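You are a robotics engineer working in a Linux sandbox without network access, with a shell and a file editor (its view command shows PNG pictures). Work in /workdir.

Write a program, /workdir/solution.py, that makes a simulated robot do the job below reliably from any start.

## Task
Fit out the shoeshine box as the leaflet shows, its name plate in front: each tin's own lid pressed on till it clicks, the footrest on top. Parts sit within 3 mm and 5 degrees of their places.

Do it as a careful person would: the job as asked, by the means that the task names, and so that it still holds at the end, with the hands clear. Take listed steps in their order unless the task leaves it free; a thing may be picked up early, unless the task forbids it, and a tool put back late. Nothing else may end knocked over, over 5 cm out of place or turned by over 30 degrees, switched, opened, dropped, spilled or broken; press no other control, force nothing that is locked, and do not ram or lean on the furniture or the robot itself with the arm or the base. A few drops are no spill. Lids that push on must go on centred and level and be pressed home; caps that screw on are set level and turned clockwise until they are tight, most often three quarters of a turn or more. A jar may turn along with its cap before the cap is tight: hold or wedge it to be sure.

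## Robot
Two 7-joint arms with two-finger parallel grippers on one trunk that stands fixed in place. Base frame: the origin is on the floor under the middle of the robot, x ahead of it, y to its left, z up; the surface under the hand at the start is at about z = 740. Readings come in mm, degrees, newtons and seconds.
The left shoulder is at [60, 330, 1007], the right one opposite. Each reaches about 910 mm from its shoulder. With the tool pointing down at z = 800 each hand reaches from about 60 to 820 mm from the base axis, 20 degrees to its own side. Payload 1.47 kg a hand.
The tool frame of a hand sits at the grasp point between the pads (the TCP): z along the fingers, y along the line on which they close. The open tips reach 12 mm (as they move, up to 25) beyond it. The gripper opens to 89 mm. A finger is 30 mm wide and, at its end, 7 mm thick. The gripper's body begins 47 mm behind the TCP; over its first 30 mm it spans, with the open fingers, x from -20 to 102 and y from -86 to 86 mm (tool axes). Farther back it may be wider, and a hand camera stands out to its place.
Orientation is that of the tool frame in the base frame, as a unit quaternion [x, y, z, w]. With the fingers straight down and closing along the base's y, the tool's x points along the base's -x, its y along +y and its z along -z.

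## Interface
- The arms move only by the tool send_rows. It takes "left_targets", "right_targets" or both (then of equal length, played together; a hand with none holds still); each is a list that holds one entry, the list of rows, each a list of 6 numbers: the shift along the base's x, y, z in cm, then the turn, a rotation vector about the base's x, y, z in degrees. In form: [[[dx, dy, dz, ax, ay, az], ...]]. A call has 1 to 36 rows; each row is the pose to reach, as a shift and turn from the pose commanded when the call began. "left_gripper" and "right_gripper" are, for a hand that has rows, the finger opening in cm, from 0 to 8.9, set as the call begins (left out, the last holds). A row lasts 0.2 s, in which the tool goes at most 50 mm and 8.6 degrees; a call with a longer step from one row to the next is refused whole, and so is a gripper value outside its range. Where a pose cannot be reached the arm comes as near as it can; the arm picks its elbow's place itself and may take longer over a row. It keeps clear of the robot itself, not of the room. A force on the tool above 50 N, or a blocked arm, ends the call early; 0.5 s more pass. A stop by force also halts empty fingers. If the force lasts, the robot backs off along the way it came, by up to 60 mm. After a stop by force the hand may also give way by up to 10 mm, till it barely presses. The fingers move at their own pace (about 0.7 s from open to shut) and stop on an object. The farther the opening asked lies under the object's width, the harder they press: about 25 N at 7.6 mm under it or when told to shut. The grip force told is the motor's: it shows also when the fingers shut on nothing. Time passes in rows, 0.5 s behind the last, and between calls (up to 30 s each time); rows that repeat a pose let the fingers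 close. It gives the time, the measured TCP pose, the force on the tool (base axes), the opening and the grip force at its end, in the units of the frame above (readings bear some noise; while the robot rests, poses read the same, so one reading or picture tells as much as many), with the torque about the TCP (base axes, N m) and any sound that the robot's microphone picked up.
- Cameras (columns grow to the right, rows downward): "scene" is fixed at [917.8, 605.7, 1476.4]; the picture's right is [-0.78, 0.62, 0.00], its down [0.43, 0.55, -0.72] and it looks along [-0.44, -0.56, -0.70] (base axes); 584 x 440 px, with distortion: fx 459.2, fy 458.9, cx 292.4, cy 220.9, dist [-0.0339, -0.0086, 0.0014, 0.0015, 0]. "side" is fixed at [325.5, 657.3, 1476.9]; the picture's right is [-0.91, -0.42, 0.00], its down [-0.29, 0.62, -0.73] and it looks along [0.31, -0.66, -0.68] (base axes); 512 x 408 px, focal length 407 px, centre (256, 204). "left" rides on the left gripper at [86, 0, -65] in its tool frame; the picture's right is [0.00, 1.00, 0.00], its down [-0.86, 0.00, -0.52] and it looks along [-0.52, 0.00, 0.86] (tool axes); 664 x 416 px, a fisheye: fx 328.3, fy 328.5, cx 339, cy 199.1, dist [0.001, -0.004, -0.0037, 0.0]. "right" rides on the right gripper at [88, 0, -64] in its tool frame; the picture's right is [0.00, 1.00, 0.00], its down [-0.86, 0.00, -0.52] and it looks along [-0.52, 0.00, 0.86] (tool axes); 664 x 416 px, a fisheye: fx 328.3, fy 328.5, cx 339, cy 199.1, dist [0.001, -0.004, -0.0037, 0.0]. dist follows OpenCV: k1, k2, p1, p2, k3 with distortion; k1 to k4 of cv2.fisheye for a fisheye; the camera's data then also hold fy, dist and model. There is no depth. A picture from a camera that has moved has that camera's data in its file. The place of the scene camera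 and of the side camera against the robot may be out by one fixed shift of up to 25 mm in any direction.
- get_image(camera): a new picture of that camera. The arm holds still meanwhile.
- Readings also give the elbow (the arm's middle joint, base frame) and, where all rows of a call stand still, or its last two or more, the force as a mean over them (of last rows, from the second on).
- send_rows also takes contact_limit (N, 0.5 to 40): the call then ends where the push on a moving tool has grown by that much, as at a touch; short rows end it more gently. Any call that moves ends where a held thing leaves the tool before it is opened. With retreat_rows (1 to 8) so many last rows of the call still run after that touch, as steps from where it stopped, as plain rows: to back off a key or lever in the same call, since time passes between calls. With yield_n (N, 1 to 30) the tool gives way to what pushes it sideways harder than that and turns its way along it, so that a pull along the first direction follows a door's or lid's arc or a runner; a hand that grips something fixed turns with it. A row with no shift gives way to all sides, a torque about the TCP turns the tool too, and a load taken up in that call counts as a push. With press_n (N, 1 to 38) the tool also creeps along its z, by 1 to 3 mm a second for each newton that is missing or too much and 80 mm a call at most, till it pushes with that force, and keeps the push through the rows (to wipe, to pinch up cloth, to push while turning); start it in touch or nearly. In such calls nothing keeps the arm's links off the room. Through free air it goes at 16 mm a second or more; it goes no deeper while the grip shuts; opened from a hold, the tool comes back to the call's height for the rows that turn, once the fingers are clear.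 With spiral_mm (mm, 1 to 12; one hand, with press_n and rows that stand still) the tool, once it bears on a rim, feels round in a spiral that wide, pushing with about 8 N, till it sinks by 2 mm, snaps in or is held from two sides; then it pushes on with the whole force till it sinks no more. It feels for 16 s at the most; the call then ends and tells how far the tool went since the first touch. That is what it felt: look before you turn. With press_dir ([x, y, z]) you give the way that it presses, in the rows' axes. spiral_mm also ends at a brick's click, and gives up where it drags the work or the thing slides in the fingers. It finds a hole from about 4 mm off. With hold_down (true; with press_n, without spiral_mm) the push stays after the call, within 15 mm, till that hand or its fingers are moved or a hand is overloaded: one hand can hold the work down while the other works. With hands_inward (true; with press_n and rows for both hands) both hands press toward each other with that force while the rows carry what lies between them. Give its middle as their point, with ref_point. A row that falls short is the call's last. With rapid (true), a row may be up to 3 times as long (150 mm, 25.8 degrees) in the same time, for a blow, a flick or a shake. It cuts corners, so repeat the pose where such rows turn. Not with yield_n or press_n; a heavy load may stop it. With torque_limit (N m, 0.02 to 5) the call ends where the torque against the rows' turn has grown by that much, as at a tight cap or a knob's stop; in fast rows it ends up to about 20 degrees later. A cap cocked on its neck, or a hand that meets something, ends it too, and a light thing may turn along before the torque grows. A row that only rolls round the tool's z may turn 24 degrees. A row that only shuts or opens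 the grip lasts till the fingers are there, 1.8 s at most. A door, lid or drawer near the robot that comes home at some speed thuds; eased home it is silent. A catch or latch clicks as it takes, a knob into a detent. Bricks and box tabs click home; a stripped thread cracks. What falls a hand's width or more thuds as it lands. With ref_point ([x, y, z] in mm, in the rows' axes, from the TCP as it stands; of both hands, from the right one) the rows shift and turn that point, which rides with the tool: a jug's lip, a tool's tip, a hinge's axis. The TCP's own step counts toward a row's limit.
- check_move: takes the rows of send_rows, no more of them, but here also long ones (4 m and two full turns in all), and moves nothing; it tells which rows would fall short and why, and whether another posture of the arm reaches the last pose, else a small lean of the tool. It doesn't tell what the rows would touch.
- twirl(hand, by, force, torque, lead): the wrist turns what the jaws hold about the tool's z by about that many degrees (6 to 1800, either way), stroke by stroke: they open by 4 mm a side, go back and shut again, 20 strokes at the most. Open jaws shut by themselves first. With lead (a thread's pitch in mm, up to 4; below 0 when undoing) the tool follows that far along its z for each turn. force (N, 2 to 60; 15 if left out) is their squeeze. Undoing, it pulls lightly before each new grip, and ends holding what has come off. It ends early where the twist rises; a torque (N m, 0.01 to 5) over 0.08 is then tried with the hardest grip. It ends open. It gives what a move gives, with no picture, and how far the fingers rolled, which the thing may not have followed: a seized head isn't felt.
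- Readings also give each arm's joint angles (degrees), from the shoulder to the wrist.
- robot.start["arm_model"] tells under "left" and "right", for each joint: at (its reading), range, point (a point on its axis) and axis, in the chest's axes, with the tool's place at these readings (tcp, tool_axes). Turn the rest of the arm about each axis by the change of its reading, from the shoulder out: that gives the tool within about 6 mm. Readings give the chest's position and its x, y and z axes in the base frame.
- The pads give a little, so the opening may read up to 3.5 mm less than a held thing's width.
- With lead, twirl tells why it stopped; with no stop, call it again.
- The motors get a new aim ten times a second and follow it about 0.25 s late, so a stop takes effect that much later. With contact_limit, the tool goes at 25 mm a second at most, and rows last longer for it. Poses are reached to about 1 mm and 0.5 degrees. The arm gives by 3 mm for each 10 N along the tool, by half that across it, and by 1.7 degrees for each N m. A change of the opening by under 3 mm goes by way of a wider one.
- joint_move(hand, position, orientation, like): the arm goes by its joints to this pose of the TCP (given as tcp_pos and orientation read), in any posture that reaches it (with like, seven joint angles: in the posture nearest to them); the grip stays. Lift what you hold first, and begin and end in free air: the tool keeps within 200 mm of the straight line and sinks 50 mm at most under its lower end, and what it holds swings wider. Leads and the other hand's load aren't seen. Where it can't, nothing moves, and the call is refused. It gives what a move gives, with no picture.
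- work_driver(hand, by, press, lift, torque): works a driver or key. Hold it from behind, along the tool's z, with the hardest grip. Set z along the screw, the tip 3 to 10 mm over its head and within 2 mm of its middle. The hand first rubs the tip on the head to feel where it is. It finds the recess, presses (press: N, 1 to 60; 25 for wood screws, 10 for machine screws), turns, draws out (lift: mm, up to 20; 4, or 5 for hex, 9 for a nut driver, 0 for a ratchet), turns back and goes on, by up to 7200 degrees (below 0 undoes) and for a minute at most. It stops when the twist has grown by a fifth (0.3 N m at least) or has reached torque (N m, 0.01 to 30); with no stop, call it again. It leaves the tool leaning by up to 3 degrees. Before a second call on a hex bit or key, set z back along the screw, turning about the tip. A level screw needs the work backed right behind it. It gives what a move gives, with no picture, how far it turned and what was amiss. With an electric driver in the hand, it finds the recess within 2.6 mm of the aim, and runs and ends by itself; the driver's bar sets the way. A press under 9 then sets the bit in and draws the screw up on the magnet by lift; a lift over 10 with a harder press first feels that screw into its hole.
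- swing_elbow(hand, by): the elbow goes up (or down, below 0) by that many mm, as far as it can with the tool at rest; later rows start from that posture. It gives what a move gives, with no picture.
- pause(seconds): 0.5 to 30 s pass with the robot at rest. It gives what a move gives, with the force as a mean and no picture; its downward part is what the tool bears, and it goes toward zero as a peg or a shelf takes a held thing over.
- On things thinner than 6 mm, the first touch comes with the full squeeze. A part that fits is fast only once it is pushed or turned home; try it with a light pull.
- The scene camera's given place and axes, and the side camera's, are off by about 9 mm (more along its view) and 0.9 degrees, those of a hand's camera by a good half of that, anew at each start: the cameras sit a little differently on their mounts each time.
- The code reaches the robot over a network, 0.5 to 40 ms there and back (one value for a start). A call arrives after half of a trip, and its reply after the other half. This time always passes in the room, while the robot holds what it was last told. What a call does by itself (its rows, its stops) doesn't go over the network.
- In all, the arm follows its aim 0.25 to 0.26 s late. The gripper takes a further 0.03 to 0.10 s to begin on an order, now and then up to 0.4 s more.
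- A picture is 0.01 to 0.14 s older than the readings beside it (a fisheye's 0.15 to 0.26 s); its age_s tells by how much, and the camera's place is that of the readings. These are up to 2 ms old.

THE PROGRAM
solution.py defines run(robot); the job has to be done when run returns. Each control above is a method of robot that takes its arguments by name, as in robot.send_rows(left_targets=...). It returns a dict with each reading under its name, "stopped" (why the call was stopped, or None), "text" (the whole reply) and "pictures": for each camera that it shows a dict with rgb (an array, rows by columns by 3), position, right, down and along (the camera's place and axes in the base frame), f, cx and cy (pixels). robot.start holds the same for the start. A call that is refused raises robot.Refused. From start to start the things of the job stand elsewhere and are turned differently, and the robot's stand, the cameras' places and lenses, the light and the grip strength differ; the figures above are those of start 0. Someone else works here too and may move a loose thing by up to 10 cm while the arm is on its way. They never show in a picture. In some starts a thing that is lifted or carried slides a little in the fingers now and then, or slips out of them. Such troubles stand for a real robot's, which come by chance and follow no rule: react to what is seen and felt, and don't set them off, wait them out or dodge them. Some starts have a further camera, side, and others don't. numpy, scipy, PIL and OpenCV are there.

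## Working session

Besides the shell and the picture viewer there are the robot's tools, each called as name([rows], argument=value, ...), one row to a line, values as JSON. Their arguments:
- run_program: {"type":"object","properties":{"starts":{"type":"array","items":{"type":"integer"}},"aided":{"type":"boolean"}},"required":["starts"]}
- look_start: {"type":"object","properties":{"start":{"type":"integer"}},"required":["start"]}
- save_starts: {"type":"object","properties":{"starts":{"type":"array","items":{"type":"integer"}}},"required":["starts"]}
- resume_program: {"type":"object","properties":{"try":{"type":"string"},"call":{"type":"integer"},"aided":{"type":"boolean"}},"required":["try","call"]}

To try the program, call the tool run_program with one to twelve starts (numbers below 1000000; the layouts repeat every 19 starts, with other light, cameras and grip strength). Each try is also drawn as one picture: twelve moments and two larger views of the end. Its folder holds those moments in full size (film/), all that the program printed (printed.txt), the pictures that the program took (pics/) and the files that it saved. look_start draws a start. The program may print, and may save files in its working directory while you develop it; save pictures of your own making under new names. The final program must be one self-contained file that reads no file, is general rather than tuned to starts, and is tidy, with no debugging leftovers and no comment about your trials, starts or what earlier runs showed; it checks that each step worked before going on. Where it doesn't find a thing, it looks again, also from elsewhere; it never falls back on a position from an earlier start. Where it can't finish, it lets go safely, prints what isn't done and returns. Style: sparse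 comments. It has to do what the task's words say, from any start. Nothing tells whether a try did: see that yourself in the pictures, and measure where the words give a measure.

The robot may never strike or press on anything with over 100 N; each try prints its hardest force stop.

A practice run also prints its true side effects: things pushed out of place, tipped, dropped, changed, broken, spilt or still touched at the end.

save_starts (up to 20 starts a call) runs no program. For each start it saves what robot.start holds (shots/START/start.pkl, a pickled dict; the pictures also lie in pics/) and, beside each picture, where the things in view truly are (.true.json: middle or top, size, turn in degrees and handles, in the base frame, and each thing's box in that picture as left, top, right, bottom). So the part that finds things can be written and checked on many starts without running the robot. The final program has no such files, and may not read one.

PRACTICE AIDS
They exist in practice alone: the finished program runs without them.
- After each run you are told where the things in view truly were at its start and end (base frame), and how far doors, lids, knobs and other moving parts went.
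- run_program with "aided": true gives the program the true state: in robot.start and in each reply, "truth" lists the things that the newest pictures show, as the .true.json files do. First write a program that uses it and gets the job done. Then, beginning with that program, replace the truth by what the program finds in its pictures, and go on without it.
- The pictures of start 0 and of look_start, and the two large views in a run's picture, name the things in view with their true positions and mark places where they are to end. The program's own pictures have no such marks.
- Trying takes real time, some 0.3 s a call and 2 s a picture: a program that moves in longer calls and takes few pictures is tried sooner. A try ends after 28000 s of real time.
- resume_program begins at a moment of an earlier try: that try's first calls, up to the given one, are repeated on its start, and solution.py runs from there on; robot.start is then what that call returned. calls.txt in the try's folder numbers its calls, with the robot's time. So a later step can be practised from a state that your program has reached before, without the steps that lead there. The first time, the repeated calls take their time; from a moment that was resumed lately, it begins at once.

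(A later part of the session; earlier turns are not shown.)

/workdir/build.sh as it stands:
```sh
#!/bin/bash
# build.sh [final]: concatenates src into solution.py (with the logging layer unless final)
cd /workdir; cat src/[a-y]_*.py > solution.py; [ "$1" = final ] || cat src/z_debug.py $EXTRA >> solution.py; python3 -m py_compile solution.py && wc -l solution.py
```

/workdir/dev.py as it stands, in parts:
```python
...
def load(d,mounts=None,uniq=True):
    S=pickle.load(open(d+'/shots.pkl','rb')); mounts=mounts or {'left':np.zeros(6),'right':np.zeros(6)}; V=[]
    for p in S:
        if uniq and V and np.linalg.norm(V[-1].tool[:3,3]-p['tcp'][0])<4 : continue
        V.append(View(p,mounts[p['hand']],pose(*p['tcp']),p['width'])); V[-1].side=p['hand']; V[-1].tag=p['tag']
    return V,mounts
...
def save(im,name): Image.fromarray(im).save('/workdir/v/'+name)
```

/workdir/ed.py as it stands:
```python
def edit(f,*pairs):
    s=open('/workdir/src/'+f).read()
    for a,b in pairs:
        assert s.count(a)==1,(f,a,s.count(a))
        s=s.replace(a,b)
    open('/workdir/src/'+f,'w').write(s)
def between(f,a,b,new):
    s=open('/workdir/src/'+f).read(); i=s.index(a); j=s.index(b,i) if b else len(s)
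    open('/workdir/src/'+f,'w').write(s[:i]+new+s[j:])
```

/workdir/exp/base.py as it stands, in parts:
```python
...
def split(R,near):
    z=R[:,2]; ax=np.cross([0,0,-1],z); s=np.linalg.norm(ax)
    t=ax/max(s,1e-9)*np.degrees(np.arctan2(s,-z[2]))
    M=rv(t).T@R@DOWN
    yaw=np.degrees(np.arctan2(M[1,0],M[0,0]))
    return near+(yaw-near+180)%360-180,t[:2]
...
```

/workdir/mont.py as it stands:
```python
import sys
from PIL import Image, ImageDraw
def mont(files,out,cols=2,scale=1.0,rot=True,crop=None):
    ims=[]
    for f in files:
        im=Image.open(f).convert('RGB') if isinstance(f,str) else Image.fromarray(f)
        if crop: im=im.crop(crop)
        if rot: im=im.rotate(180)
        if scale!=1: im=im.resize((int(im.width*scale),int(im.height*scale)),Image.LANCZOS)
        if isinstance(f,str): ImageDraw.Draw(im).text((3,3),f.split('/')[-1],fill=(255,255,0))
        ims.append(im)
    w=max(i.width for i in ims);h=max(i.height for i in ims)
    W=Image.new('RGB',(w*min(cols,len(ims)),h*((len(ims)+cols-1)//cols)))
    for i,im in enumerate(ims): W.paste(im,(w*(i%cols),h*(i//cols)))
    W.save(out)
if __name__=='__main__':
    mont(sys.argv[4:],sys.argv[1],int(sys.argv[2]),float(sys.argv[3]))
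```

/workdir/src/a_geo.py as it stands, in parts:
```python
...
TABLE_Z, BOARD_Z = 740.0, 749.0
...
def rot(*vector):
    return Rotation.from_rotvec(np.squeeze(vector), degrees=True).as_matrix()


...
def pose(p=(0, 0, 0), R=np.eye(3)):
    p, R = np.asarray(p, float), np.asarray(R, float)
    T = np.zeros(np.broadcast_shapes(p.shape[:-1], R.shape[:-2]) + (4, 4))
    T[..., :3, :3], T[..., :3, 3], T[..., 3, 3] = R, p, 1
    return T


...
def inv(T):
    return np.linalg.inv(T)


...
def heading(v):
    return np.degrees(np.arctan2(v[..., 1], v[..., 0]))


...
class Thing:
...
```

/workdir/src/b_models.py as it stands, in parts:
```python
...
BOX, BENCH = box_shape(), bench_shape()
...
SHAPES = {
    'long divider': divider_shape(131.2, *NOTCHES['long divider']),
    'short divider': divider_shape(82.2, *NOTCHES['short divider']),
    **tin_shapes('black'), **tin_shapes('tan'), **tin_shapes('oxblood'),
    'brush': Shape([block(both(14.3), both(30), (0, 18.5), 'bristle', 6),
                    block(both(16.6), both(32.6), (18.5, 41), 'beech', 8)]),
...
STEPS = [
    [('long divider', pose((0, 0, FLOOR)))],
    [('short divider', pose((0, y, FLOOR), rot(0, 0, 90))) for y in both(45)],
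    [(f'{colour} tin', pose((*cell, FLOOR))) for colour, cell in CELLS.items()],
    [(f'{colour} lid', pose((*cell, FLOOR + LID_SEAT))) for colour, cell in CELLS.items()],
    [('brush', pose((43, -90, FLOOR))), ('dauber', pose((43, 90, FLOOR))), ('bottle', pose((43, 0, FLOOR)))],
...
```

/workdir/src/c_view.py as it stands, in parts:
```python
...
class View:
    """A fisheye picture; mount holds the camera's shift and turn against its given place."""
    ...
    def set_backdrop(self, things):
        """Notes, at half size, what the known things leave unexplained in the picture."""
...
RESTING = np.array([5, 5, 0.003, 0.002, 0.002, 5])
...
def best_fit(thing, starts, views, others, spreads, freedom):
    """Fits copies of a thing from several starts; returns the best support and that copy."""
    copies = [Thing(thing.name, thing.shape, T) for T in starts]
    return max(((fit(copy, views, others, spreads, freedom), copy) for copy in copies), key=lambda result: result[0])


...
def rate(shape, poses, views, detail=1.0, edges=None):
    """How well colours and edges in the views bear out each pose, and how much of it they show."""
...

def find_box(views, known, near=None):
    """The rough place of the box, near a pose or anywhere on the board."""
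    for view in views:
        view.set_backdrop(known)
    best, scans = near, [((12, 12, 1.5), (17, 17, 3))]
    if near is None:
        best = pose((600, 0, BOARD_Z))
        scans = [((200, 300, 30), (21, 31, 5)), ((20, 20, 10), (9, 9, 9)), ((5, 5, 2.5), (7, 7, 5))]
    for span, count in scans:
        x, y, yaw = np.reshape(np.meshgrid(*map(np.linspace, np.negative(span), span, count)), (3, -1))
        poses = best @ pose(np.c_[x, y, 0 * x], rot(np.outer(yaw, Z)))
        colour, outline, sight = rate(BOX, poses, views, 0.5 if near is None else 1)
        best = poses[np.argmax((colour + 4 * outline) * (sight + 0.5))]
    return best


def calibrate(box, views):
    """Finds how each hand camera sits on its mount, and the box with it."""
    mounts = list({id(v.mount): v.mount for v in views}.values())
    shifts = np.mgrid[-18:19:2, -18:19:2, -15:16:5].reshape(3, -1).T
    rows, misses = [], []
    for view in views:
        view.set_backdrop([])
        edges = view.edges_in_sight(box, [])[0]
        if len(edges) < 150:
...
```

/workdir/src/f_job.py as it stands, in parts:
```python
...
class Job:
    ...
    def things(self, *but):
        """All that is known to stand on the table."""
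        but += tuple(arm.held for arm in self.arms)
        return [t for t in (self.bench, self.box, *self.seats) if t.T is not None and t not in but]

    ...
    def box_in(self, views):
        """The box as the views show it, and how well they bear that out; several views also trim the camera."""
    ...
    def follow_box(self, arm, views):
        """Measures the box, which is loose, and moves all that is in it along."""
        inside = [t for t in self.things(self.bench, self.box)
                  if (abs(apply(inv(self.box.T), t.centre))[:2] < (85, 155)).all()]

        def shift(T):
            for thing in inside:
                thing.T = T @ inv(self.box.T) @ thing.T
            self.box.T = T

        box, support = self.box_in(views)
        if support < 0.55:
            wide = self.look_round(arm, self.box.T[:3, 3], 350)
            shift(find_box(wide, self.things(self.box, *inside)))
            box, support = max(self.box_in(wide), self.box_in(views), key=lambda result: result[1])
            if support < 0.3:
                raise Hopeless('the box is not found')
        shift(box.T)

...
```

View /workdir/v/a.png

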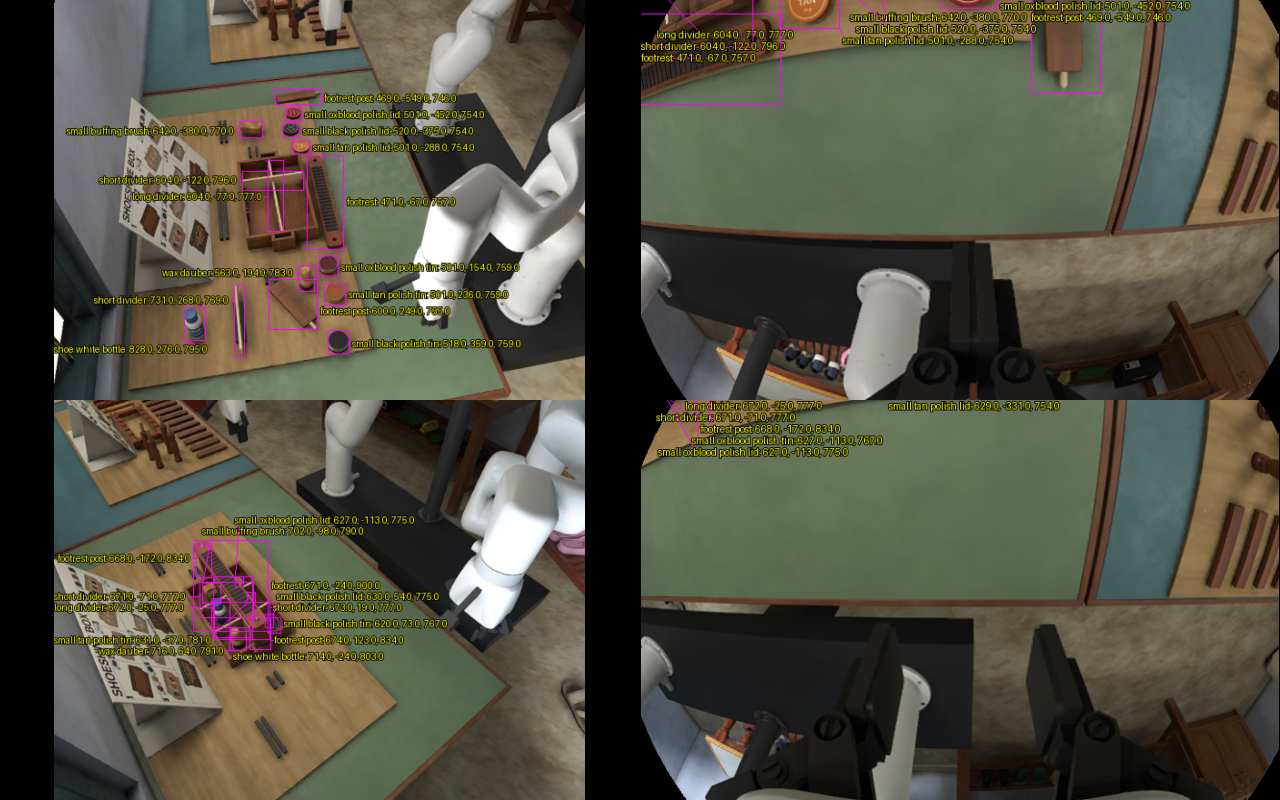

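run_program(starts=[122,123,124,125,126,127])

```text
start 122: the program ran to its end; ended at 1004 s after 574 calls; force stops 0; side effects: none; picture: runs/034_start122/film.png
truly, at the start (base frame, mm): long divider middle [801.0, -17.0, 769.0], turned -90.0 degrees; short divider middle [781.0, 318.0, 769.0], turned -90.0 degrees; footrest post middle [437.0, 257.0, 751.0], turned 70.0 degrees; short divider middle [781.0, -352.0, 769.0], turned -90.0 degrees; footrest post middle [662.0, -222.0, 826.0], turned 80.0 degrees; footrest middle [521.0, -17.0, 757.0], turned -90.0 degrees; small black polish tin middle [435.0, 426.0, 750.0], turned -176.0 degrees; small tan polish tin middle [551.0, 286.0, 759.0], turned -90.0 degrees; small oxblood polish tin middle [551.0, 204.0, 759.0], turned -90.0 degrees; wax dauber middle [714.0, 340.0, 783.0], turned 163.0 degrees; shoe white bottle middle [686.0, 259.0, 795.0], turned 5.0 degrees; small buffing brush middle [350.0, -170.0, 761.0], turned 102.0 degrees; small black polish lid middle [551.0, -320.0, 754.0], turned -90.0 degrees; small tan polish lid middle [551.0, -238.0, 754.0], turned -90.0 degrees; small oxblood polish lid middle [537.0, -447.0, 754.0], turned 13.0 degrees; shoeshine box middle [666.0, -17.0, 774.0], turned -90.0 degrees
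truly, at the end (base frame, mm): long divider middle [666.0, -17.0, 777.0], turned -90.0 degrees; short divider middle [666.0, 28.0, 777.0], turned 0.0 degrees; footrest post middle [666.0, 131.0, 834.0], turned 0.0 degrees; short divider middle [667.0, -62.0, 777.0], turned 0.0 degrees; footrest post middle [666.0, -164.0, 834.0], turned 0.0 degrees; footrest middle [666.0, -17.0, 900.0], turned -90.0 degrees; small black polish tin middle [623.0, 73.0, 767.0], turned 123.0 degrees; small tan polish tin middle [623.0, -17.0, 767.0], turned -127.0 degrees; small oxblood polish tin middle [623.0, -106.0, 767.0], turned -125.0 degrees; wax dauber middle [709.0, 74.0, 791.0], turned 96.0 degrees; shoe white bottle middle [709.0, -17.0, 803.0], turned -84.0 degrees; small buffing brush middle [710.0, -107.0, 778.0], turned 90.0 degrees; small black polish lid middle [623.0, 73.0, 775.0], turned 46.0 degrees; small tan polish lid middle [623.0, -17.0, 775.0], turned -91.0 degrees; small oxblood polish lid middle [623.0, -106.0, 775.0], turned 168.0 degrees
the fingers met something beside the black tin
The box is fitted out.

start 123: the program ran to its end; ended at 1201 s after 711 calls; force stops 0; side effects: none; picture: runs/034_start123/film.png
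truly, at the start (base frame, mm): long divider middle [801.0, 33.0, 769.0], turned -90.0 degrees; short divider middle [781.0, 368.0, 769.0], turned -90.0 degrees; footrest post middle [670.0, 485.0, 755.0], turned -16.0 degrees; short divider middle [781.0, -302.0, 769.0], turned -90.0 degrees; footrest post middle [625.0, -341.0, 755.0], turned 165.0 degrees; footrest middle [521.0, 33.0, 757.0], turned -90.0 degrees; small black polish tin middle [551.0, 418.0, 759.0], turned -90.0 degrees; small tan polish tin middle [551.0, 336.0, 759.0], turned -90.0 degrees; small oxblood polish tin middle [551.0, 254.0, 759.0], turned -90.0 degrees; wax dauber middle [452.0, 155.0, 774.0], turned -21.0 degrees; shoe white bottle middle [556.0, 527.0, 786.0], turned 125.0 degrees; small buffing brush middle [721.0, -279.0, 770.0], turned 60.0 degrees; small black polish lid middle [551.0, -270.0, 754.0], turned -90.0 degrees; small tan polish lid middle [551.0, -188.0, 754.0], turned -90.0 degrees; small oxblood polish lid middle [557.0, -436.0, 750.0], turned 61.0 degrees; shoeshine box middle [666.0, 33.0, 774.0], turned -90.0 degrees
truly, at the end (base frame, mm): long divider middle [666.0, 36.0, 777.0], turned 90.0 degrees; short divider middle [666.0, 80.0, 777.0], turned 180.0 degrees; footrest post middle [666.0, 183.0, 834.0], turned 0.0 degrees; short divider middle [666.0, -9.0, 777.0], turned -180.0 degrees; footrest post middle [666.0, -112.0, 834.0], turned -180.0 degrees; footrest middle [665.0, 36.0, 900.0], turned -90.0 degrees; small black polish tin middle [622.0, 126.0, 767.0], turned -141.0 degrees; small tan polish tin middle [623.0, 37.0, 767.0], turned -133.0 degrees; small oxblood polish tin middle [623.0, -55.0, 767.0], turned -124.0 degrees; wax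 dauber middle [709.0, 125.0, 791.0], turned -12.0 degrees; shoe white bottle middle [707.0, 36.0, 803.0], turned -16.0 degrees; small buffing brush middle [709.0, -54.0, 778.0], turned 90.0 degrees; small black polish lid middle [622.0, 126.0, 775.0], turned 19.0 degrees; small tan polish lid middle [623.0, 37.0, 775.0], turned 31.0 degrees; small oxblood polish lid middle [623.0, -55.0, 775.0], turned -170.0 degrees; slat middle [338.0, -782.0, 756.0], turned -90.0 degrees
the long divider does not go into its place
The box is fitted out.

start 124: the program ran to its end; ended at 1148 s after 671 calls; force stops 0; side effects: none; picture: runs/034_start124/film.png
truly, at the start (base frame, mm): long divider middle [751.0, -17.0, 769.0], turned -90.0 degrees; short divider middle [731.0, 318.0, 769.0], turned -90.0 degrees; footrest post middle [427.0, -46.0, 751.0], turned 1.0 degrees; short divider middle [731.0, -352.0, 769.0], turned -90.0 degrees; footrest post middle [342.0, -122.0, 746.0], turned -6.0 degrees; footrest middle [471.0, -17.0, 757.0], turned -90.0 degrees; small black polish tin middle [504.0, 403.0, 759.0], turned 97.0 degrees; small tan polish tin middle [501.0, 286.0, 759.0], turned -90.0 degrees; small oxblood polish tin middle [501.0, 204.0, 759.0], turned -90.0 degrees; wax dauber middle [406.0, 275.0, 774.0], turned 79.0 degrees; shoe white bottle middle [377.0, 167.0, 786.0], turned -95.0 degrees; small buffing brush middle [418.0, -449.0, 766.0], turned -164.0 degrees; small black polish lid middle [501.0, -320.0, 754.0], turned -90.0 degrees; small tan polish lid middle [501.0, -238.0, 754.0], turned -90.0 degrees; small oxblood polish lid middle [501.0, -402.0, 754.0], turned -90.0 degrees; shoeshine box middle [616.0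, -17.0, 774.0], turned -90.0 degrees
truly, at the end (base frame, mm): long divider middle [616.0, -18.0, 777.0], turned -90.0 degrees; short divider middle [617.0, 27.0, 777.0], turned 0.0 degrees; footrest post middle [616.0, 130.0, 834.0], turned 0.0 degrees; short divider middle [616.0, -63.0, 777.0], turned 0.0 degrees; footrest post middle [615.0, -165.0, 834.0], turned 180.0 degrees; footrest middle [617.0, -18.0, 900.0], turned -90.0 degrees; small black polish tin middle [572.0, 72.0, 767.0], turned 38.0 degrees; small tan polish tin middle [573.0, -18.0, 767.0], turned -127.0 degrees; small oxblood polish tin middle [573.0, -107.0, 767.0], turned -24.0 degrees; wax dauber middle [660.0, 72.0, 791.0], turned 60.0 degrees; shoe white bottle middle [658.0, -17.0, 803.0], turned 11.0 degrees; small buffing brush middle [659.0, -108.0, 778.0], turned 90.0 degrees; small black polish lid middle [572.0, 72.0, 775.0], turned -44.0 degrees; small tan polish lid middle [573.0, -18.0, 775.0], turned -58.0 degrees; small oxblood polish lid middle [573.0, -107.0, 775.0], turned 58.0 degrees
the fingers missed the oxblood tin
The box is fitted out.

start 125: the program ran to its end; ended at 519 s after 302 calls; force stops 0; side effects: none; picture: runs/034_start125/film.png
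truly, at the start (base frame, mm): long divider middle [801.0, -67.0, 769.0], turned -90.0 degrees; short divider middle [781.0, 268.0, 769.0], turned -90.0 degrees; footrest post middle [403.0, 76.0, 746.0], turned 134.0 degrees; short divider middle [781.0, -402.0, 769.0], turned -90.0 degrees; footrest post middle [463.0, -472.0, 752.0], turned -145.0 degrees; footrest middle [521.0, -67.0, 757.0], turned -90.0 degrees; small black polish tin middle [558.0, 403.0, 755.0], turned -85.0 degrees; small tan polish tin middle [570.0, 247.0, 759.0], turned 23.0 degrees; small oxblood polish tin middle [551.0, 154.0, 759.0], turned -90.0 degrees; wax dauber middle [707.0, 218.0, 783.0], turned -150.0 degrees; shoe white bottle middle [423.0, 363.0, 757.0], turned -90.0 degrees; small buffing brush middle [636.0, -386.0, 770.0], turned -65.0 degrees; small black polish lid middle [551.0, -370.0, 754.0], turned -90.0 degrees; small tan polish lid middle [551.0, -288.0, 754.0], turned -90.0 degrees; small oxblood polish lid middle [541.0, -465.0, 754.0], turned 47.0 degrees; shoeshine box middle [666.0, -67.0, 774.0], turned -90.0 degrees
truly, at the end (base frame, mm): long divider middle [667.0, -67.0, 777.0], turned -90.0 degrees; short divider middle [666.0, -22.0, 777.0], turned 0.0 degrees; footrest post middle [403.0, 76.0, 746.0], turned 134.0 degrees; short divider middle [667.0, -112.0, 777.0], turned 0.0 degrees; footrest post middle [463.0, -472.0, 752.0], turned -145.0 degrees; footrest middle [521.0, -67.0, 757.0], turned -90.0 degrees; small black polish tin middle [624.0, 23.0, 767.0], turned -163.0 degrees; small tan polish tin middle [623.0, -67.0, 767.0], turned -7.0 degrees; small oxblood polish tin middle [622.0, -158.0, 767.0], turned -97.0 degrees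; wax dauber middle [707.0, 218.0, 783.0], turned -150.0 degrees; shoe white bottle middle [423.0, 363.0, 757.0], turned -90.0 degrees; small buffing brush middle [636.0, -386.0, 770.0], turned -65.0 degrees; small black polish lid middle [624.0, 23.0, 775.0], turned -44.0 degrees; small tan polish lid middle [551.0, -288.0, 754.0], turned -90.0 degrees; small oxblood polish lid middle [541.0, -465.0, 754.0], turned 47.0 degrees
Stopped: the box is not found
Not done: closed black tin, tan lid, oxblood lid, brush, dauber, bottle, post, post, footrest

start 126: the program ran to its end; ended at 1019 s after 590 calls; force stops 0; side effects: none; picture: runs/034_start126/film.png
truly, at the start (base frame, mm): long divider middle [751.0, -67.0, 769.0], turned -90.0 degrees; short divider middle [731.0, 268.0, 769.0], turned -90.0 degrees; footrest post middle [801.0, 294.0, 755.0], turned -27.0 degrees; short divider middle [731.0, -402.0, 769.0], turned -90.0 degrees; footrest post middle [625.0, -491.0, 755.0], turned 14.0 degrees; footrest middle [471.0, -67.0, 757.0], turned -90.0 degrees; small black polish tin middle [493.0, 338.0, 759.0], turned 77.0 degrees; small tan polish tin middle [500.0, 249.0, 759.0], turned -91.0 degrees; small oxblood polish tin middle [501.0, 154.0, 759.0], turned -90.0 degrees; wax dauber middle [747.0, 120.0, 783.0], turned -54.0 degrees; shoe white bottle middle [635.0, 252.0, 795.0], turned -88.0 degrees; small buffing brush middle [587.0, -335.0, 770.0], turned 58.0 degrees; small black polish lid middle [501.0, -370.0, 754.0], turned -90.0 degrees; small tan polish lid middle [501.0, -288.0, 754.0], turned -90.0 degrees; small oxblood polish lid middle [501.0, -452.0, 754.0], turned -90.0 degrees; shoeshine box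 middle [616.0, -67.0, 774.0], turned -90.0 degrees
truly, at the end (base frame, mm): long divider middle [616.0, -68.0, 777.0], turned -90.0 degrees; short divider middle [616.0, -23.0, 777.0], turned 0.0 degrees; footrest post middle [617.0, 80.0, 834.0], turned 0.0 degrees; short divider middle [617.0, -113.0, 777.0], turned 0.0 degrees; footrest post middle [617.0, -215.0, 834.0], turned -180.0 degrees; footrest middle [617.0, -68.0, 900.0], turned -90.0 degrees; small black polish tin middle [574.0, 22.0, 767.0], turned 28.0 degrees; small tan polish tin middle [573.0, -68.0, 767.0], turned -126.0 degrees; small oxblood polish tin middle [574.0, -158.0, 767.0], turned -88.0 degrees; wax dauber middle [661.0, 23.0, 791.0], turned -92.0 degrees; shoe white bottle middle [660.0, -67.0, 803.0], turned 155.0 degrees; small buffing brush middle [661.0, -158.0, 778.0], turned 90.0 degrees; small black polish lid middle [574.0, 23.0, 776.0], turned -49.0 degrees; small tan polish lid middle [573.0, -68.0, 775.0], turned -56.0 degrees; small oxblood polish lid middle [574.0, -158.0, 775.0], turned -33.0 degrees
the post slipped out of the fingers
The box is fitted out.

start 127: the program ran to its end; ended at 1032 s after 586 calls; force stops 0; side effects: none; picture: runs/034_start127/film.png
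truly, at the start (base frame, mm): long divider middle [751.0, -167.0, 769.0], turned -90.0 degrees; short divider middle [731.0, 168.0, 769.0], turned -90.0 degrees; footrest post middle [572.0, 58.0, 755.0], turned -25.0 degrees; short divider middle [731.0, -502.0, 769.0], turned -90.0 degrees; footrest post middle [594.0, -612.0, 755.0], turned -16.0 degrees; footrest middle [471.0, -167.0, 757.0], turned -90.0 degrees; small black polish tin middle [521.0, 302.0, 755.0], turned 75.0 degrees; small tan polish tin middle [503.0, 120.0, 759.0], turned 9.0 degrees; small oxblood polish tin middle [501.0, 54.0, 759.0], turned -90.0 degrees; wax dauber middle [662.0, 229.0, 783.0], turned 85.0 degrees; shoe white bottle middle [387.0, 107.0, 786.0], turned -36.0 degrees; small buffing brush middle [485.0, -690.0, 761.0], turned -157.0 degrees; small black polish lid middle [501.0, -470.0, 754.0], turned -90.0 degrees; small tan polish lid middle [501.0, -388.0, 754.0], turned -90.0 degrees; small oxblood polish lid middle [501.0, -552.0, 754.0], turned -90.0 degrees; shoeshine box middle [616.0, -167.0, 774.0], turned -90.0 degrees
truly, at the end (base frame, mm): long divider middle [616.0, -167.0, 777.0], turned -90.0 degrees; short divider middle [616.0, -122.0, 777.0], turned 0.0 degrees; footrest post middle [616.0, -19.0, 834.0], turned 0.0 degrees; short divider middle [616.0, -211.0, 777.0], turned 0.0 degrees; footrest post middle [617.0, -314.0, 834.0], turned -180.0 degrees; footrest middle [617.0, -167.0, 900.0], turned -90.0 degrees; small black polish tin middle [573.0, -77.0, 767.0], turned 13.0 degrees; small tan polish tin middle [573.0, -167.0, 767.0], turned 16.0 degrees; small oxblood polish tin middle [574.0, -257.0, 767.0], turned -65.0 degrees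; wax dauber middle [659.0, -76.0, 791.0], turned 68.0 degrees; shoe white bottle middle [659.0, -165.0, 803.0], turned -72.0 degrees; small buffing brush middle [660.0, -257.0, 778.0], turned -90.0 degrees; small black polish lid middle [573.0, -77.0, 775.0], turned -28.0 degrees; small tan polish lid middle [573.0, -167.0, 775.0], turned -34.0 degrees; small oxblood polish lid middle [574.0, -257.0, 775.0], turned -13.0 degrees; shoeshine box middle [616.0, -167.0, 774.0], turned -90.0 degrees
The box is fitted out.
```

```bash
cd /workdir; ls runs/034_start125/pics | tail -14; cat runs/034_start125/pics/$(ls runs/034_start125/pics | grep json | tail -1); python3 - <<'EOF'
import glob
from PIL import Image
f=sorted(glob.glob('runs/034_start125/pics/*.png'),key=lambda p:int(p.split('/')[-1].split('_')[0]))[-6:]
W=Image.new('RGB',(3*500,2*313))
for i,p in enumerate(f): W.paste(Image.open(p).resize((500,313)),(i%3*500,i//3*313))
W.save('v/a.png')
EOF
sed -n 40,100p dev.py; cat t38.py
```

```text
315_right.json
315_right.png
328_right.json
328_right.png
330_right.json
330_right.png
332_right.json
332_right.png
334_right.json
334_right.png
336_right.json
336_right.png
339_right.json
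339_right.png
{"position": [652.5, 50.4, 1075.1], "right": [0.9997, -0.0269, 0.001], "down": [-0.0236, -0.8535, 0.5205], "along": [-0.0132, -0.5203, -0.8539], "f": 328.3, "cx": 339.0, "cy": 199.1, "fy": 328.5, "dist": [0.001, -0.004, -0.0037, 0.0], "model": "fisheye", "age_s": 0.199}        elif t['tilt']==0: R=rot(0,0,t['yaw'])
        else: return None
    elif t['tilt']==0: R=rot(0,0,t['yaw']+90)
    else: return None
    return Thing(k,sh,pose(np.array(t['centre'])-R@sh.centre,R))
def loadrun(d):
    """views of a run of the real program; .meta holds the state at the time"""
    if not d.startswith('/'): d=glob.glob(f'/workdir/runs/{d}*')[0]
    M=pickle.load(open(d+'/meta.pkl','rb')); P=[p for p in sorted(glob.glob(d+'/pics/*.png'),key=lambda p:int(p.split('/')[-1].split('_')[0])) if '/000_' not in p]
    assert len(P)==len(M),(len(P),len(M))
    class L:
        cache={}
        def __len__(s): return len(M)
        def __getitem__(s,k):
            if k not in s.cache:
                m=M[k]; v=View(dict(m['cam'],rgb=np.array(Image.open(P[k]).convert('RGB'))),m['mount'],m['tool'],m['width']); v.meta=m; s.cache[k]=v
            return s.cache[k]
    return L()
def scene(m):
    return [Thing(n,{'bench':BENCH,'box':BOX}.get(n) or SHAPES[n],T) for n,T in m['things'] if T is not None]
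def save(im,name): Image.fromarray(im).save('/workdir/v/'+name)
"""box_in after an unnoticed shift"""
exec(open('/workdir/t26.py').read().split("if __name__")[0])
rng=np.random.default_rng(1)
for run in sys.argv[1:]:
  V=loadrun(run); M=pickle.load(open(glob.glob(f'/workdir/runs/{run}*')[0]+'/meta.pkl','rb')); out=[]; t0=time.time()
  L=open(glob.glob(f'/workdir/runs/{run}*')[0]+'/log.txt').read().split('\n'); import re
  sets=[]
  for l,n in zip(L,L[1:]):
    m=re.match(r'== (?!review).* pic (\d+)',l)
    if m and n.startswith('  box 3'): sets.append(range(int(m[1]),int(m[1])+3))
    m=re.match(r'  hold .* pic (\d+)',l)
    if m and n.startswith('  box 1'): sets.append([int(m[1])])
  for ks in sets:
    views=[V[k] for k in ks]; m=views[-1].meta; S=scene(m); tr=[t for t in m['truth'] if 'box' in t['name']]
    if not tr: continue
    job=job_of(S,2); res=[]
    for d in (np.zeros(3),np.r_[rng.uniform(-9,9,2),0]):
        job.box.T=pose(d)@job.box.T; keep=views[0].mount.copy()
        b,s=job.box_in(views); views[0].mount[:]=keep; [v.place() for v in views]
        res.append('%.1f/%.2f'%(np.linalg.norm((b.centre-tr[0]['centre'])[:2]),s))
    out.append(f"{len(views)}:"+'>'.join(res)); V.cache.clear()
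  print(run,' '.join(out),'t %.1f'%((time.time()-t0)/len(out)/2),flush=True)
```

View /workdir/v/a.png

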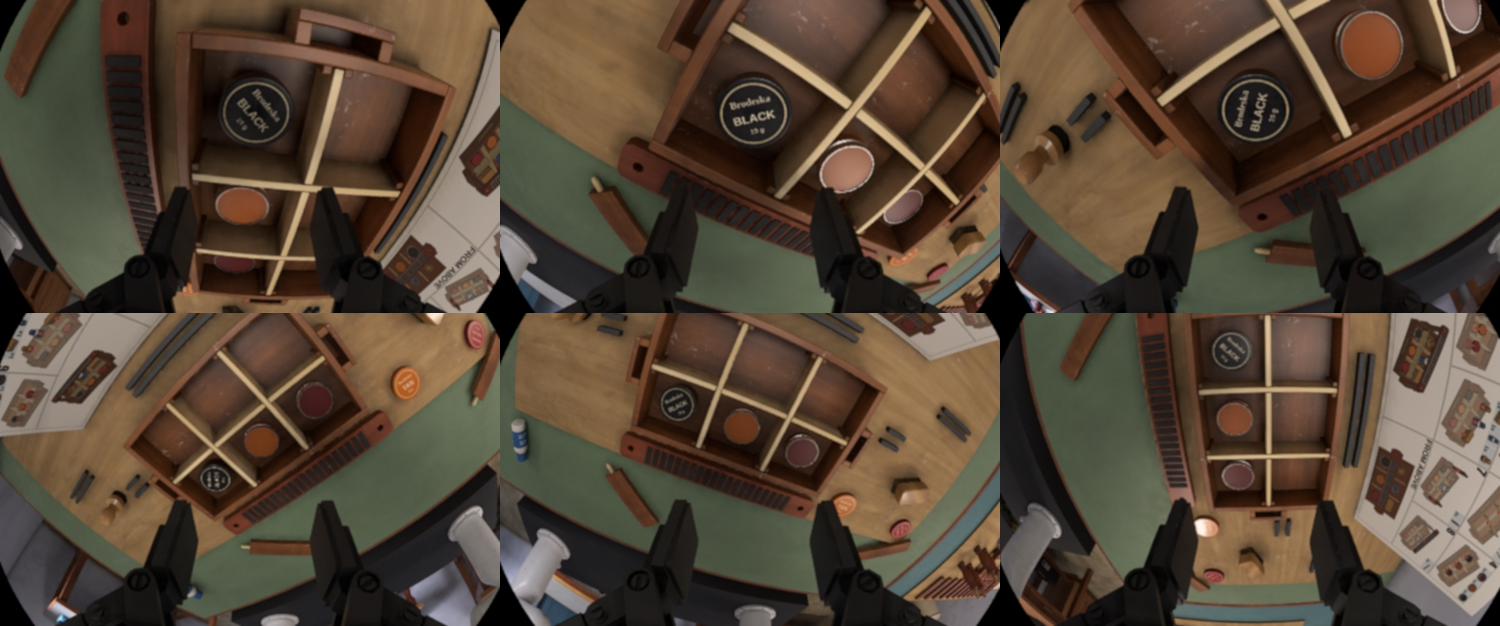

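```bash
cd /workdir && cat >> dev.py <<'EOF'
import json
def rawrun(d,width=60):
    """views of a run without meta.pkl, by call number, calibrated from its survey"""
    d=glob.glob(f'/workdir/runs/{d}*')[0]; mounts={'left':np.zeros(6),'right':np.zeros(6)}
    P={int(p.split('/')[-1].split('_')[0]):p for p in glob.glob(d+'/pics/*.png') if '/000_' not in p}
    def view(k,w=width):
        c=json.load(open(P[k][:-3]+'json')); side=P[k].split('_')[-1][:-4]
        tool=pose(c['position'],np.array([c['right'],c['down'],c['along']]).T)@inv(pose((87,0,-65),np.array([[0,1,0],[-.855,0,-.519],[-.519,0,.855]]).T))
        v=View(dict(c,rgb=np.array(Image.open(P[k]).convert('RGB'))),mounts[side],tool,w); v.side=side; return v
    K=sorted(P); S=[view(k,89) for k in K[:22]]
    bench=Thing('bench',BENCH,pose((640,0,BOARD_Z))); box=Thing('box',BOX,find_box(S[:4],[bench])); rough=box.T
    sup=calibrate(box,S); bench.T=pose(box.T[:3,3])
    return view,K,bench,box,sup,mounts,rough
EOF
cat > t40.py <<'EOF'
from dev import *
view,K,bench,box,sup,mounts,_=rawrun('034_start125'); print(box.T[:3,3],sup,mounts)
seats=[(n,s) for st in STEPS for n,s in st]
inside=[Thing(n,SHAPES[n],box.T@s) for n,s in seats[:6]]; inside[3]=Thing('closed black tin',SHAPES['closed black tin'],inside[3].T)
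foot=Thing('footrest',SHAPES['footrest'],pose((521,-67,749)))
close,wide=[view(k) for k in K[-6:-3]],[view(k) for k in K[-3:]]
others=[bench,foot,*inside]
for n,V in (('close',close),('wide',wide)):
    s,b=best_fit(box,[box.T],V,others,(3,2,1.5,1),RESTING); print(n,s,b.T[:3,3])
T=find_box(wide,[bench,foot]); print('anywhere',T[:3,3],heading(T[:3,0])); print(rate(BOX,np.array([T,box.T]),wide,0.5))
EOF
OMP_NUM_THREADS=1 python3 t40.py; grep -h "^  box 3" runs/02[3-9]*/log.txt | awk '{print $4}' | sort -n | uniq -c | head -12;  grep -h "^  box 1" runs/02[3-9]*/log.txt | awk '{print $4}' | sort -n | uniq -c | head -8; grep -h "^calibrate" runs/0*/log.txt | awk '{print $2}' | sort -n | head -5
```

```text
[666.02 -66.84 749.  ] 0.6445625954050747 {'left': array([ 1.8 ,  0.99, -0.01, -0.23,  0.29,  0.17]), 'right': array([ 0.09, -0.3 , -3.38, -0.56,  0.15, -0.33])}
close 0.5524958655464166 [666.38 -67.02 749.  ]
wide 0.6304774499967988 [666.44 -67.01 749.  ]
anywhere [691.12 -69.27 749.  ] -7.500000000000004
(array([1.28, 1.4 ]), array([0.06, 0.29]), array([2.53, 2.48]))
      3 0.46
     10 0.47
      1 0.50
      2 0.51
      2 0.52
      1 0.54
      1 0.57
      1 0.58
      1 0.59
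      3 0.60
      1 0.61
      3 0.62
      1 0.30
      1 0.33
      2 0.36
      1 0.37
      7 0.38
      4 0.39
      1 0.40
      2 0.42
0.25
0.34
0.62
0.63
0.64
```

```bash
cd /workdir && grep -l "^calibrate 0.[23]" runs/0*/log.txt; grep -c "^  box 3 views 0.\(4\|5[0-4]\)" runs/02[3-9]*/log.txt | grep -v ":0"; nproc; cat > t41.py <<'EOF'
"""first rough box pose and calibration on runs without meta"""
from dev import *
from multiprocessing import Pool
def one(d):
    t=time.process_time(); view,K,bench,box,sup,mounts,rough=rawrun(d); t=time.process_time()-t
    out=f'{d[-3:]} rough {np.linalg.norm((rough-box.T)[:3,3]):.0f}/{heading(rough[:3,0]):.1f} cal {sup:.2f} t {t:.0f} |'
    seats=[(n,s) for st in STEPS for n,s in st]; foot=Thing('footrest',SHAPES['footrest'],pose(box.T[:3,3]-145*X))
    for ks,known in ((K[4:7],[bench,foot]),(K[13:16],[bench]),(K[60:63]+K[64:67],[bench,foot]),(K[-3:],[bench]),(K[-6:-3],[bench])):
        T=find_box([view(k) for k in ks],known); out+=f' {np.linalg.norm((T-box.T)[:3,3]):.0f}/{heading(T[:3,0]):.0f}'
    return out
if __name__=='__main__':
    with Pool(3) as p:
        for o in p.imap(one,[d.split('/')[-1] for d in sorted(glob.glob('/workdir/runs/03[1-4]*'))]): print(o,flush=True)
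EOF
time OMP_NUM_THREADS=1 python3 t41.py
```

```text
runs/017_start62/log.txt
runs/026_start91/log.txt
runs/025_start83/log.txt:2
runs/025_start84/log.txt:1
runs/028_start87/log.txt:2
runs/028_start94/log.txt:14
2
104 rough 6/0.0 cal 0.70 t 4 | 1/0 1/0 12/0 27/30 36/-11
105 rough 4/0.0 cal 0.69 t 4 | 1/0 37/-27 1/0 8/0 14/0
106 rough 7/-1.2 cal 0.67 t 4 | 28/9 1/0 14/-3 20/3 27/-11
107 rough 13/0.0 cal 0.68 t 4 | 1/0 6/-3 9/2 12/-8 48/-10
108 rough 21/-0.0 cal 0.28 t 4 | 28/-1 24/0 13/0 7/-10 17/1
109 rough 10/1.2 cal 0.68 t 4 | 1/0 30/-26 13/-27 3/0 40/-8
110 rough 9/0.0 cal 0.69 t 4 | 1/0 1/0 2/0 12/0 30/6
111 rough 2/1.2 cal 0.67 t 4 | 1/0 1/0 9/1 27/-5 26/-10
112 rough 2/0.0 cal 0.67 t 4 | 1/0 1/0 1/0 11/-4 59/10
113 rough 5/0.0 cal 0.70 t 4 | 19/24 30/-29 26/-8 29/-3 10/0
114 rough 6/-1.2 cal 0.66 t 4 | 1/0 1/0 12/0 1/0 35/9
115 rough 8/0.0 cal 0.65 t 4 | 1/0 1/0 2/-0 11/0 15/0
116 rough 4/0.0 cal 0.68 t 4 | 1/0 12/-3 4/0 1/0 10/1
117 rough 1/0.0 cal 0.67 t 4 | 1/0 1/0 13/0 9/0 11/1
118 rough 4/0.0 cal 0.67 t 4 | 2/0 1/0 47/-15 43/7 35/-5
119 rough 3/0.0 cal 0.65 t 4 | 1/0 12/-3 11/9 31/-11 1/-0
120 rough 4/0.0 cal 0.66 t 4 | 0/0 0/0 0/0 1/0 36/-5
121 rough 10/0.0 cal 0.66 t 4 | 1/0 1/0 16/-5 11/0 4/3
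122 rough 3/-0.0 cal 0.65 t 4 | 9/3 15/0 44/-19 47/-4 35/-11
123 rough 7/0.0 cal 0.68 t 4 | 31/-9 1/0 23/10 11/0 29/-12
124 rough 1/0.0 cal 0.71 t 4 | 1/0 38/-29 11/-5 21/-7 38/0
125 rough 3/0.0 cal 0.64 t 4 | 1/0 1/0 19/-3 1/0 1/0
126 rough 3/0.0 cal 0.67 t 4 | 1/0 1/0 1/0 30/-8 9/1
127 rough 2/-1.2 cal 0.66 t 4 | 0/0 0/0 3/0 11/0 1/1
real	1m46.543s
user	3m25.557s
sys	0m1.807s
```

```bash
cd /workdir && cat > /tmp/e1.py <<'EOF'
from ed import *
s=open('src/c_view.py').read()
a=s.index('def find_box('); b=s.index('def calibrate(')
s=s[:a]+'''def find_box(views, known, near=None):
    """The rough place of the box, near a pose or anywhere on the board, by ever finer scans round the best poses."""
    for view in views:
        view.set_backdrop(known)
    best, scans = [near], [((12, 12, 1.5), (17, 17, 3), 1)]
    if near is None:
        best = [pose((600, 0, BOARD_Z))]
        scans = [((200, 300, 30), (21, 31, 7), 80), ((8, 8, 4), (5, 5, 5), 10), ((3, 3, 1), (5, 5, 3), 1)]
    for span, count, keep in scans:
        x, y, yaw = np.reshape(np.meshgrid(*map(np.linspace, np.negative(span), span, count)), (3, -1))
        batches = [T @ pose(np.c_[x, y, 0 * x], rot(np.outer(yaw, Z))) for T in best]
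        colour, outline, sight = np.hstack([rate(BOX, poses, views, 0.5 if keep > 1 else 1) for poses in batches])
        best = np.concatenate(batches)[np.argsort(-(colour + 4 * outline) * (sight + 0.5))[:keep]]
    return best[0]


'''+s[b:]
open('src/c_view.py','w').write(s)
EOF
PYTHONPATH=. python3 /tmp/e1.py; sed -i 's/Pool(3)/Pool(2)/' t41.py; time OMP_NUM_THREADS=1 python3 t41.py
```

```text
104 rough 4/0.0 cal 0.70 t 5 | 1/0 1/0 1/0 11/-5 23/-2
105 rough 4/0.0 cal 0.69 t 6 | 0/0 0/0 1/0 40/0 11/0
106 rough 6/0.0 cal 0.68 t 5 | 1/0 1/0 1/0 14/0 3/0
107 rough 3/0.0 cal 0.68 t 5 | 1/0 1/0 1/0 1/0 1/0
108 rough 8/0.0 cal 0.68 t 5 | 0/0 0/0 0/0 1/0 1/0
109 rough 10/0.0 cal 0.68 t 5 | 0/0 1/0 2/0 2/1 2/0
110 rough 6/-2.0 cal 0.69 t 5 | 0/0 0/0 0/0 0/0 0/0
111 rough 1/0.0 cal 0.67 t 6 | 0/0 0/0 0/0 20/0 20/1
112 rough 1/0.0 cal 0.67 t 5 | 0/0 0/0 0/0 0/0 0/0
113 rough 5/0.0 cal 0.70 t 5 | 1/0 0/0 1/0 15/-1 2/1
114 rough 5/-1.0 cal 0.66 t 5 | 0/0 0/0 0/0 0/0 0/0
115 rough 7/0.0 cal 0.65 t 5 | 0/0 0/0 2/0 19/0 2/0
116 rough 4/1.0 cal 0.68 t 4 | 0/0 0/0 0/0 0/0 0/0
117 rough 1/0.0 cal 0.67 t 5 | 0/0 0/0 1/1 1/1 1/1
118 rough 4/0.0 cal 0.67 t 5 | 1/0 1/0 1/0 1/0 2/0
119 rough 4/0.0 cal 0.65 t 5 | 1/0 0/0 1/0 1/0 1/0
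120 rough 3/1.0 cal 0.66 t 5 | 1/0 1/0 2/0 9/-1 35/-11
121 rough 2/0.0 cal 0.66 t 5 | 1/0 1/0 3/0 3/1 3/0
122 rough 10/0.0 cal 0.65 t 5 | 1/0 1/0 2/1 21/0 8/3
123 rough 6/1.0 cal 0.68 t 5 | 0/0 0/0 2/0 2/0 1/0
124 rough 1/0.0 cal 0.71 t 5 | 1/0 0/0 1/0 1/0 8/0
125 rough 2/0.0 cal 0.64 t 5 | 1/0 1/0 1/0 1/0 1/0
126 rough 4/0.0 cal 0.67 t 5 | 1/0 0/0 1/0 1/1 6/1
127 rough 4/0.0 cal 0.66 t 5 | 1/0 1/0 1/0 10/0 1/0
real	3m3.348s
user	5m56.016s
sys	0m1.899s
```

```bash
cd /workdir && cat > /tmp/e1.py <<'EOF'
from ed import *
edit('f_job.py',
("""            shift(find_box(wide, self.things(self.box, *inside)))
            box, support = max(self.box_in(wide), self.box_in(views), key=lambda result: result[1])
""", """            unmoved = (box, support), self.box_in(wide)
            shift(find_box(wide, self.things(self.box, *inside)))
            box, support = max(*unmoved, self.box_in(wide), self.box_in(views), key=lambda result: result[1])
"""))
EOF
PYTHONPATH=. python3 /tmp/e1.py; sed -n 45,210p runs/034_start123/calls.txt | awk '{print $4}' | uniq -c | awk '{printf "%s:%s ", $1, substr($2,1,3)}'; echo; ls runs/034_start123/pics | grep png | sed -n 24,42p | paste -sd' '; cat > pv.py <<'EOF'
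import glob,sys
from PIL import Image
d=glob.glob(f'runs/{sys.argv[1]}*')[0]; K=sys.argv[2:]
W=Image.new('RGB',(3*500,(len(K)+2)//3*313))
for i,k in enumerate(K): W.paste(Image.open(glob.glob(f'{d}/pics/{int(k):03d}_*.png')[0]).resize((500,313)),(i%3*500,i//3*313))
W.save('v/a.png')
EOF
```

```text
1:get 1:sen 1:get 1:sen 1:get 1:sen 1:get 1:sen 1:get 1:sen 1:get 1:sen 1:get 1:sen 1:get 1:sen 1:get 2:sen 1:joi 2:che 2:sen 1:get 3:sen 1:che 1:sen 1:get 72:sen 1:che 2:sen 2:get 6:sen 1:joi 1:che 2:sen 1:get 9:sen 1:joi 2:sen 1:get 1:sen 1:get 1:sen 1:get 1:sen 1:get 1:sen 1:get 1:sen 1:get 1:sen 1:joi 1:sen 1:get 1:sen 1:get 1:sen 1:get 2:che 1:sen 1:get 3:sen 1:che 2:sen 2:get 4:sen 
066_right.png 069_right.png 071_right.png 074_right.png 076_right.png 078_right.png 087_left.png 094_left.png 180_left.png 181_right.png 193_right.png 207_left.png 209_left.png 212_left.png 214_left.png 216_left.png 218_left.png 223_right.png 225_right.png
```

```bash
cd /workdir && python3 pv.py 034_start123 74 87 94 180 181 193; sed -n 86,100p runs/034_start123/calls.txt | paste -sd' '; sed -n 95,168p runs/034_start123/calls.txt | awk 'NR>1{printf "%.1f ", $2-p}{p=$2}'; echo; grep -h -A7 "^== long divider pic" runs/02[3-9]*/log.txt | grep -E "inserted" | awk '{print $2, $(NF-3)}' | paste -sd' '
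```

```text
86 182.7 s send_rows 87 184.2 s send_rows 88 185.3 s send_rows 89 186.9 s send_rows 90 188.1 s send_rows 91 189.7 s send_rows 92 190.8 s send_rows 93 192.4 s send_rows 94 193.6 s send_rows 95 195.2 s send_rows 96 196.3 s send_rows 97 198.0 s send_rows 98 199.1 s send_rows 99 200.8 s send_rows 100 201.9 s send_rows
1.1 1.7 1.1 1.7 1.1 1.8 1.1 1.4 1.2 1.8 1.1 1.5 1.3 1.5 1.2 1.7 1.1 1.6 1.3 1.7 1.1 1.5 1.1 1.8 1.1 1.4 1.1 1.5 1.1 1.6 1.3 1.4 1.1 1.7 1.1 1.7 1.1 1.5 1.1 1.4 1.1 1.8 1.3 1.6 1.1 1.6 1.1 1.7 1.1 1.3 1.1 2.6 5.0 3.7 4.6 0.0 0.0 1.5 2.3 1.8 0.9 2.5 3.9 1.0 0.2 4.5 1.7 0.0 1.3 0.7 0.7 0.7 0.7 
True 3 True 9 True 3 True 3 True 3 True 3 True 3 True 5 True 3 True 3 True 3 True 3 True 3 True 3 True 3 True 3 True 3 True 3 True 3 True 15 True 3 True 3 True 3
```

View /workdir/v/a.png

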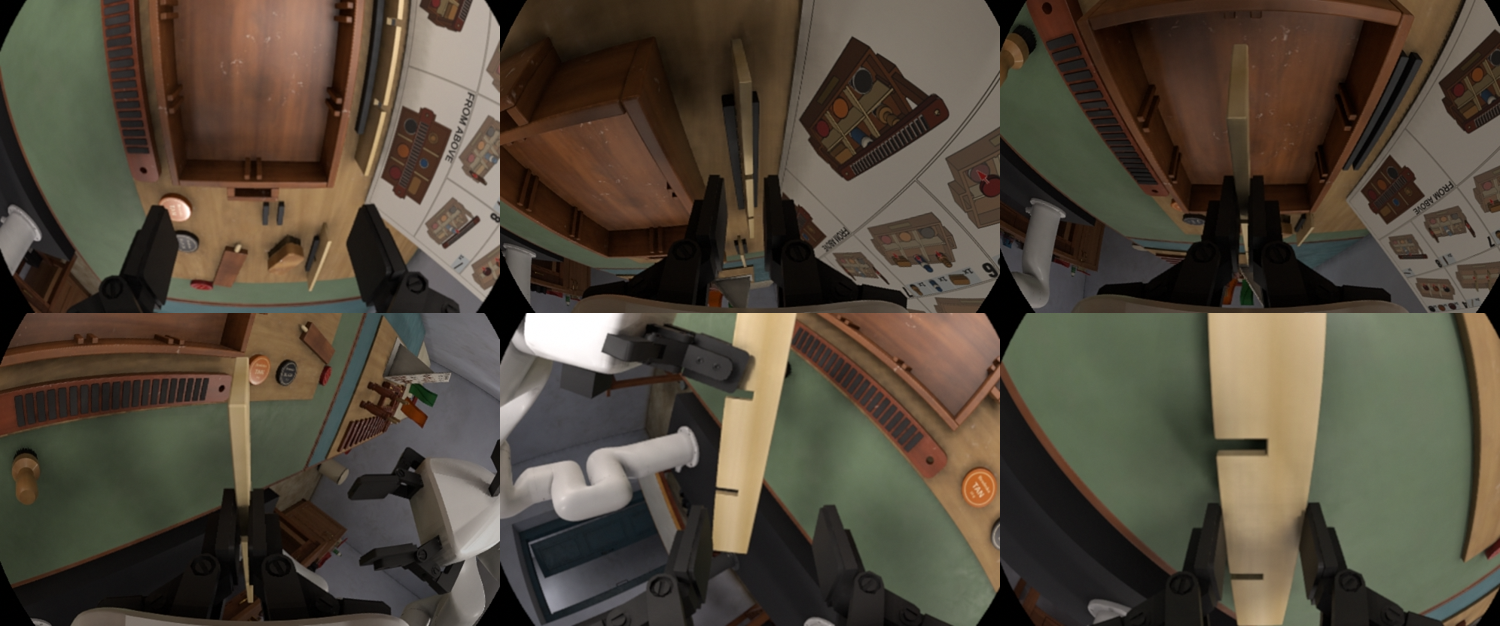

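```bash
cd /workdir && ./build.sh
```

```text
2132 solution.py
```

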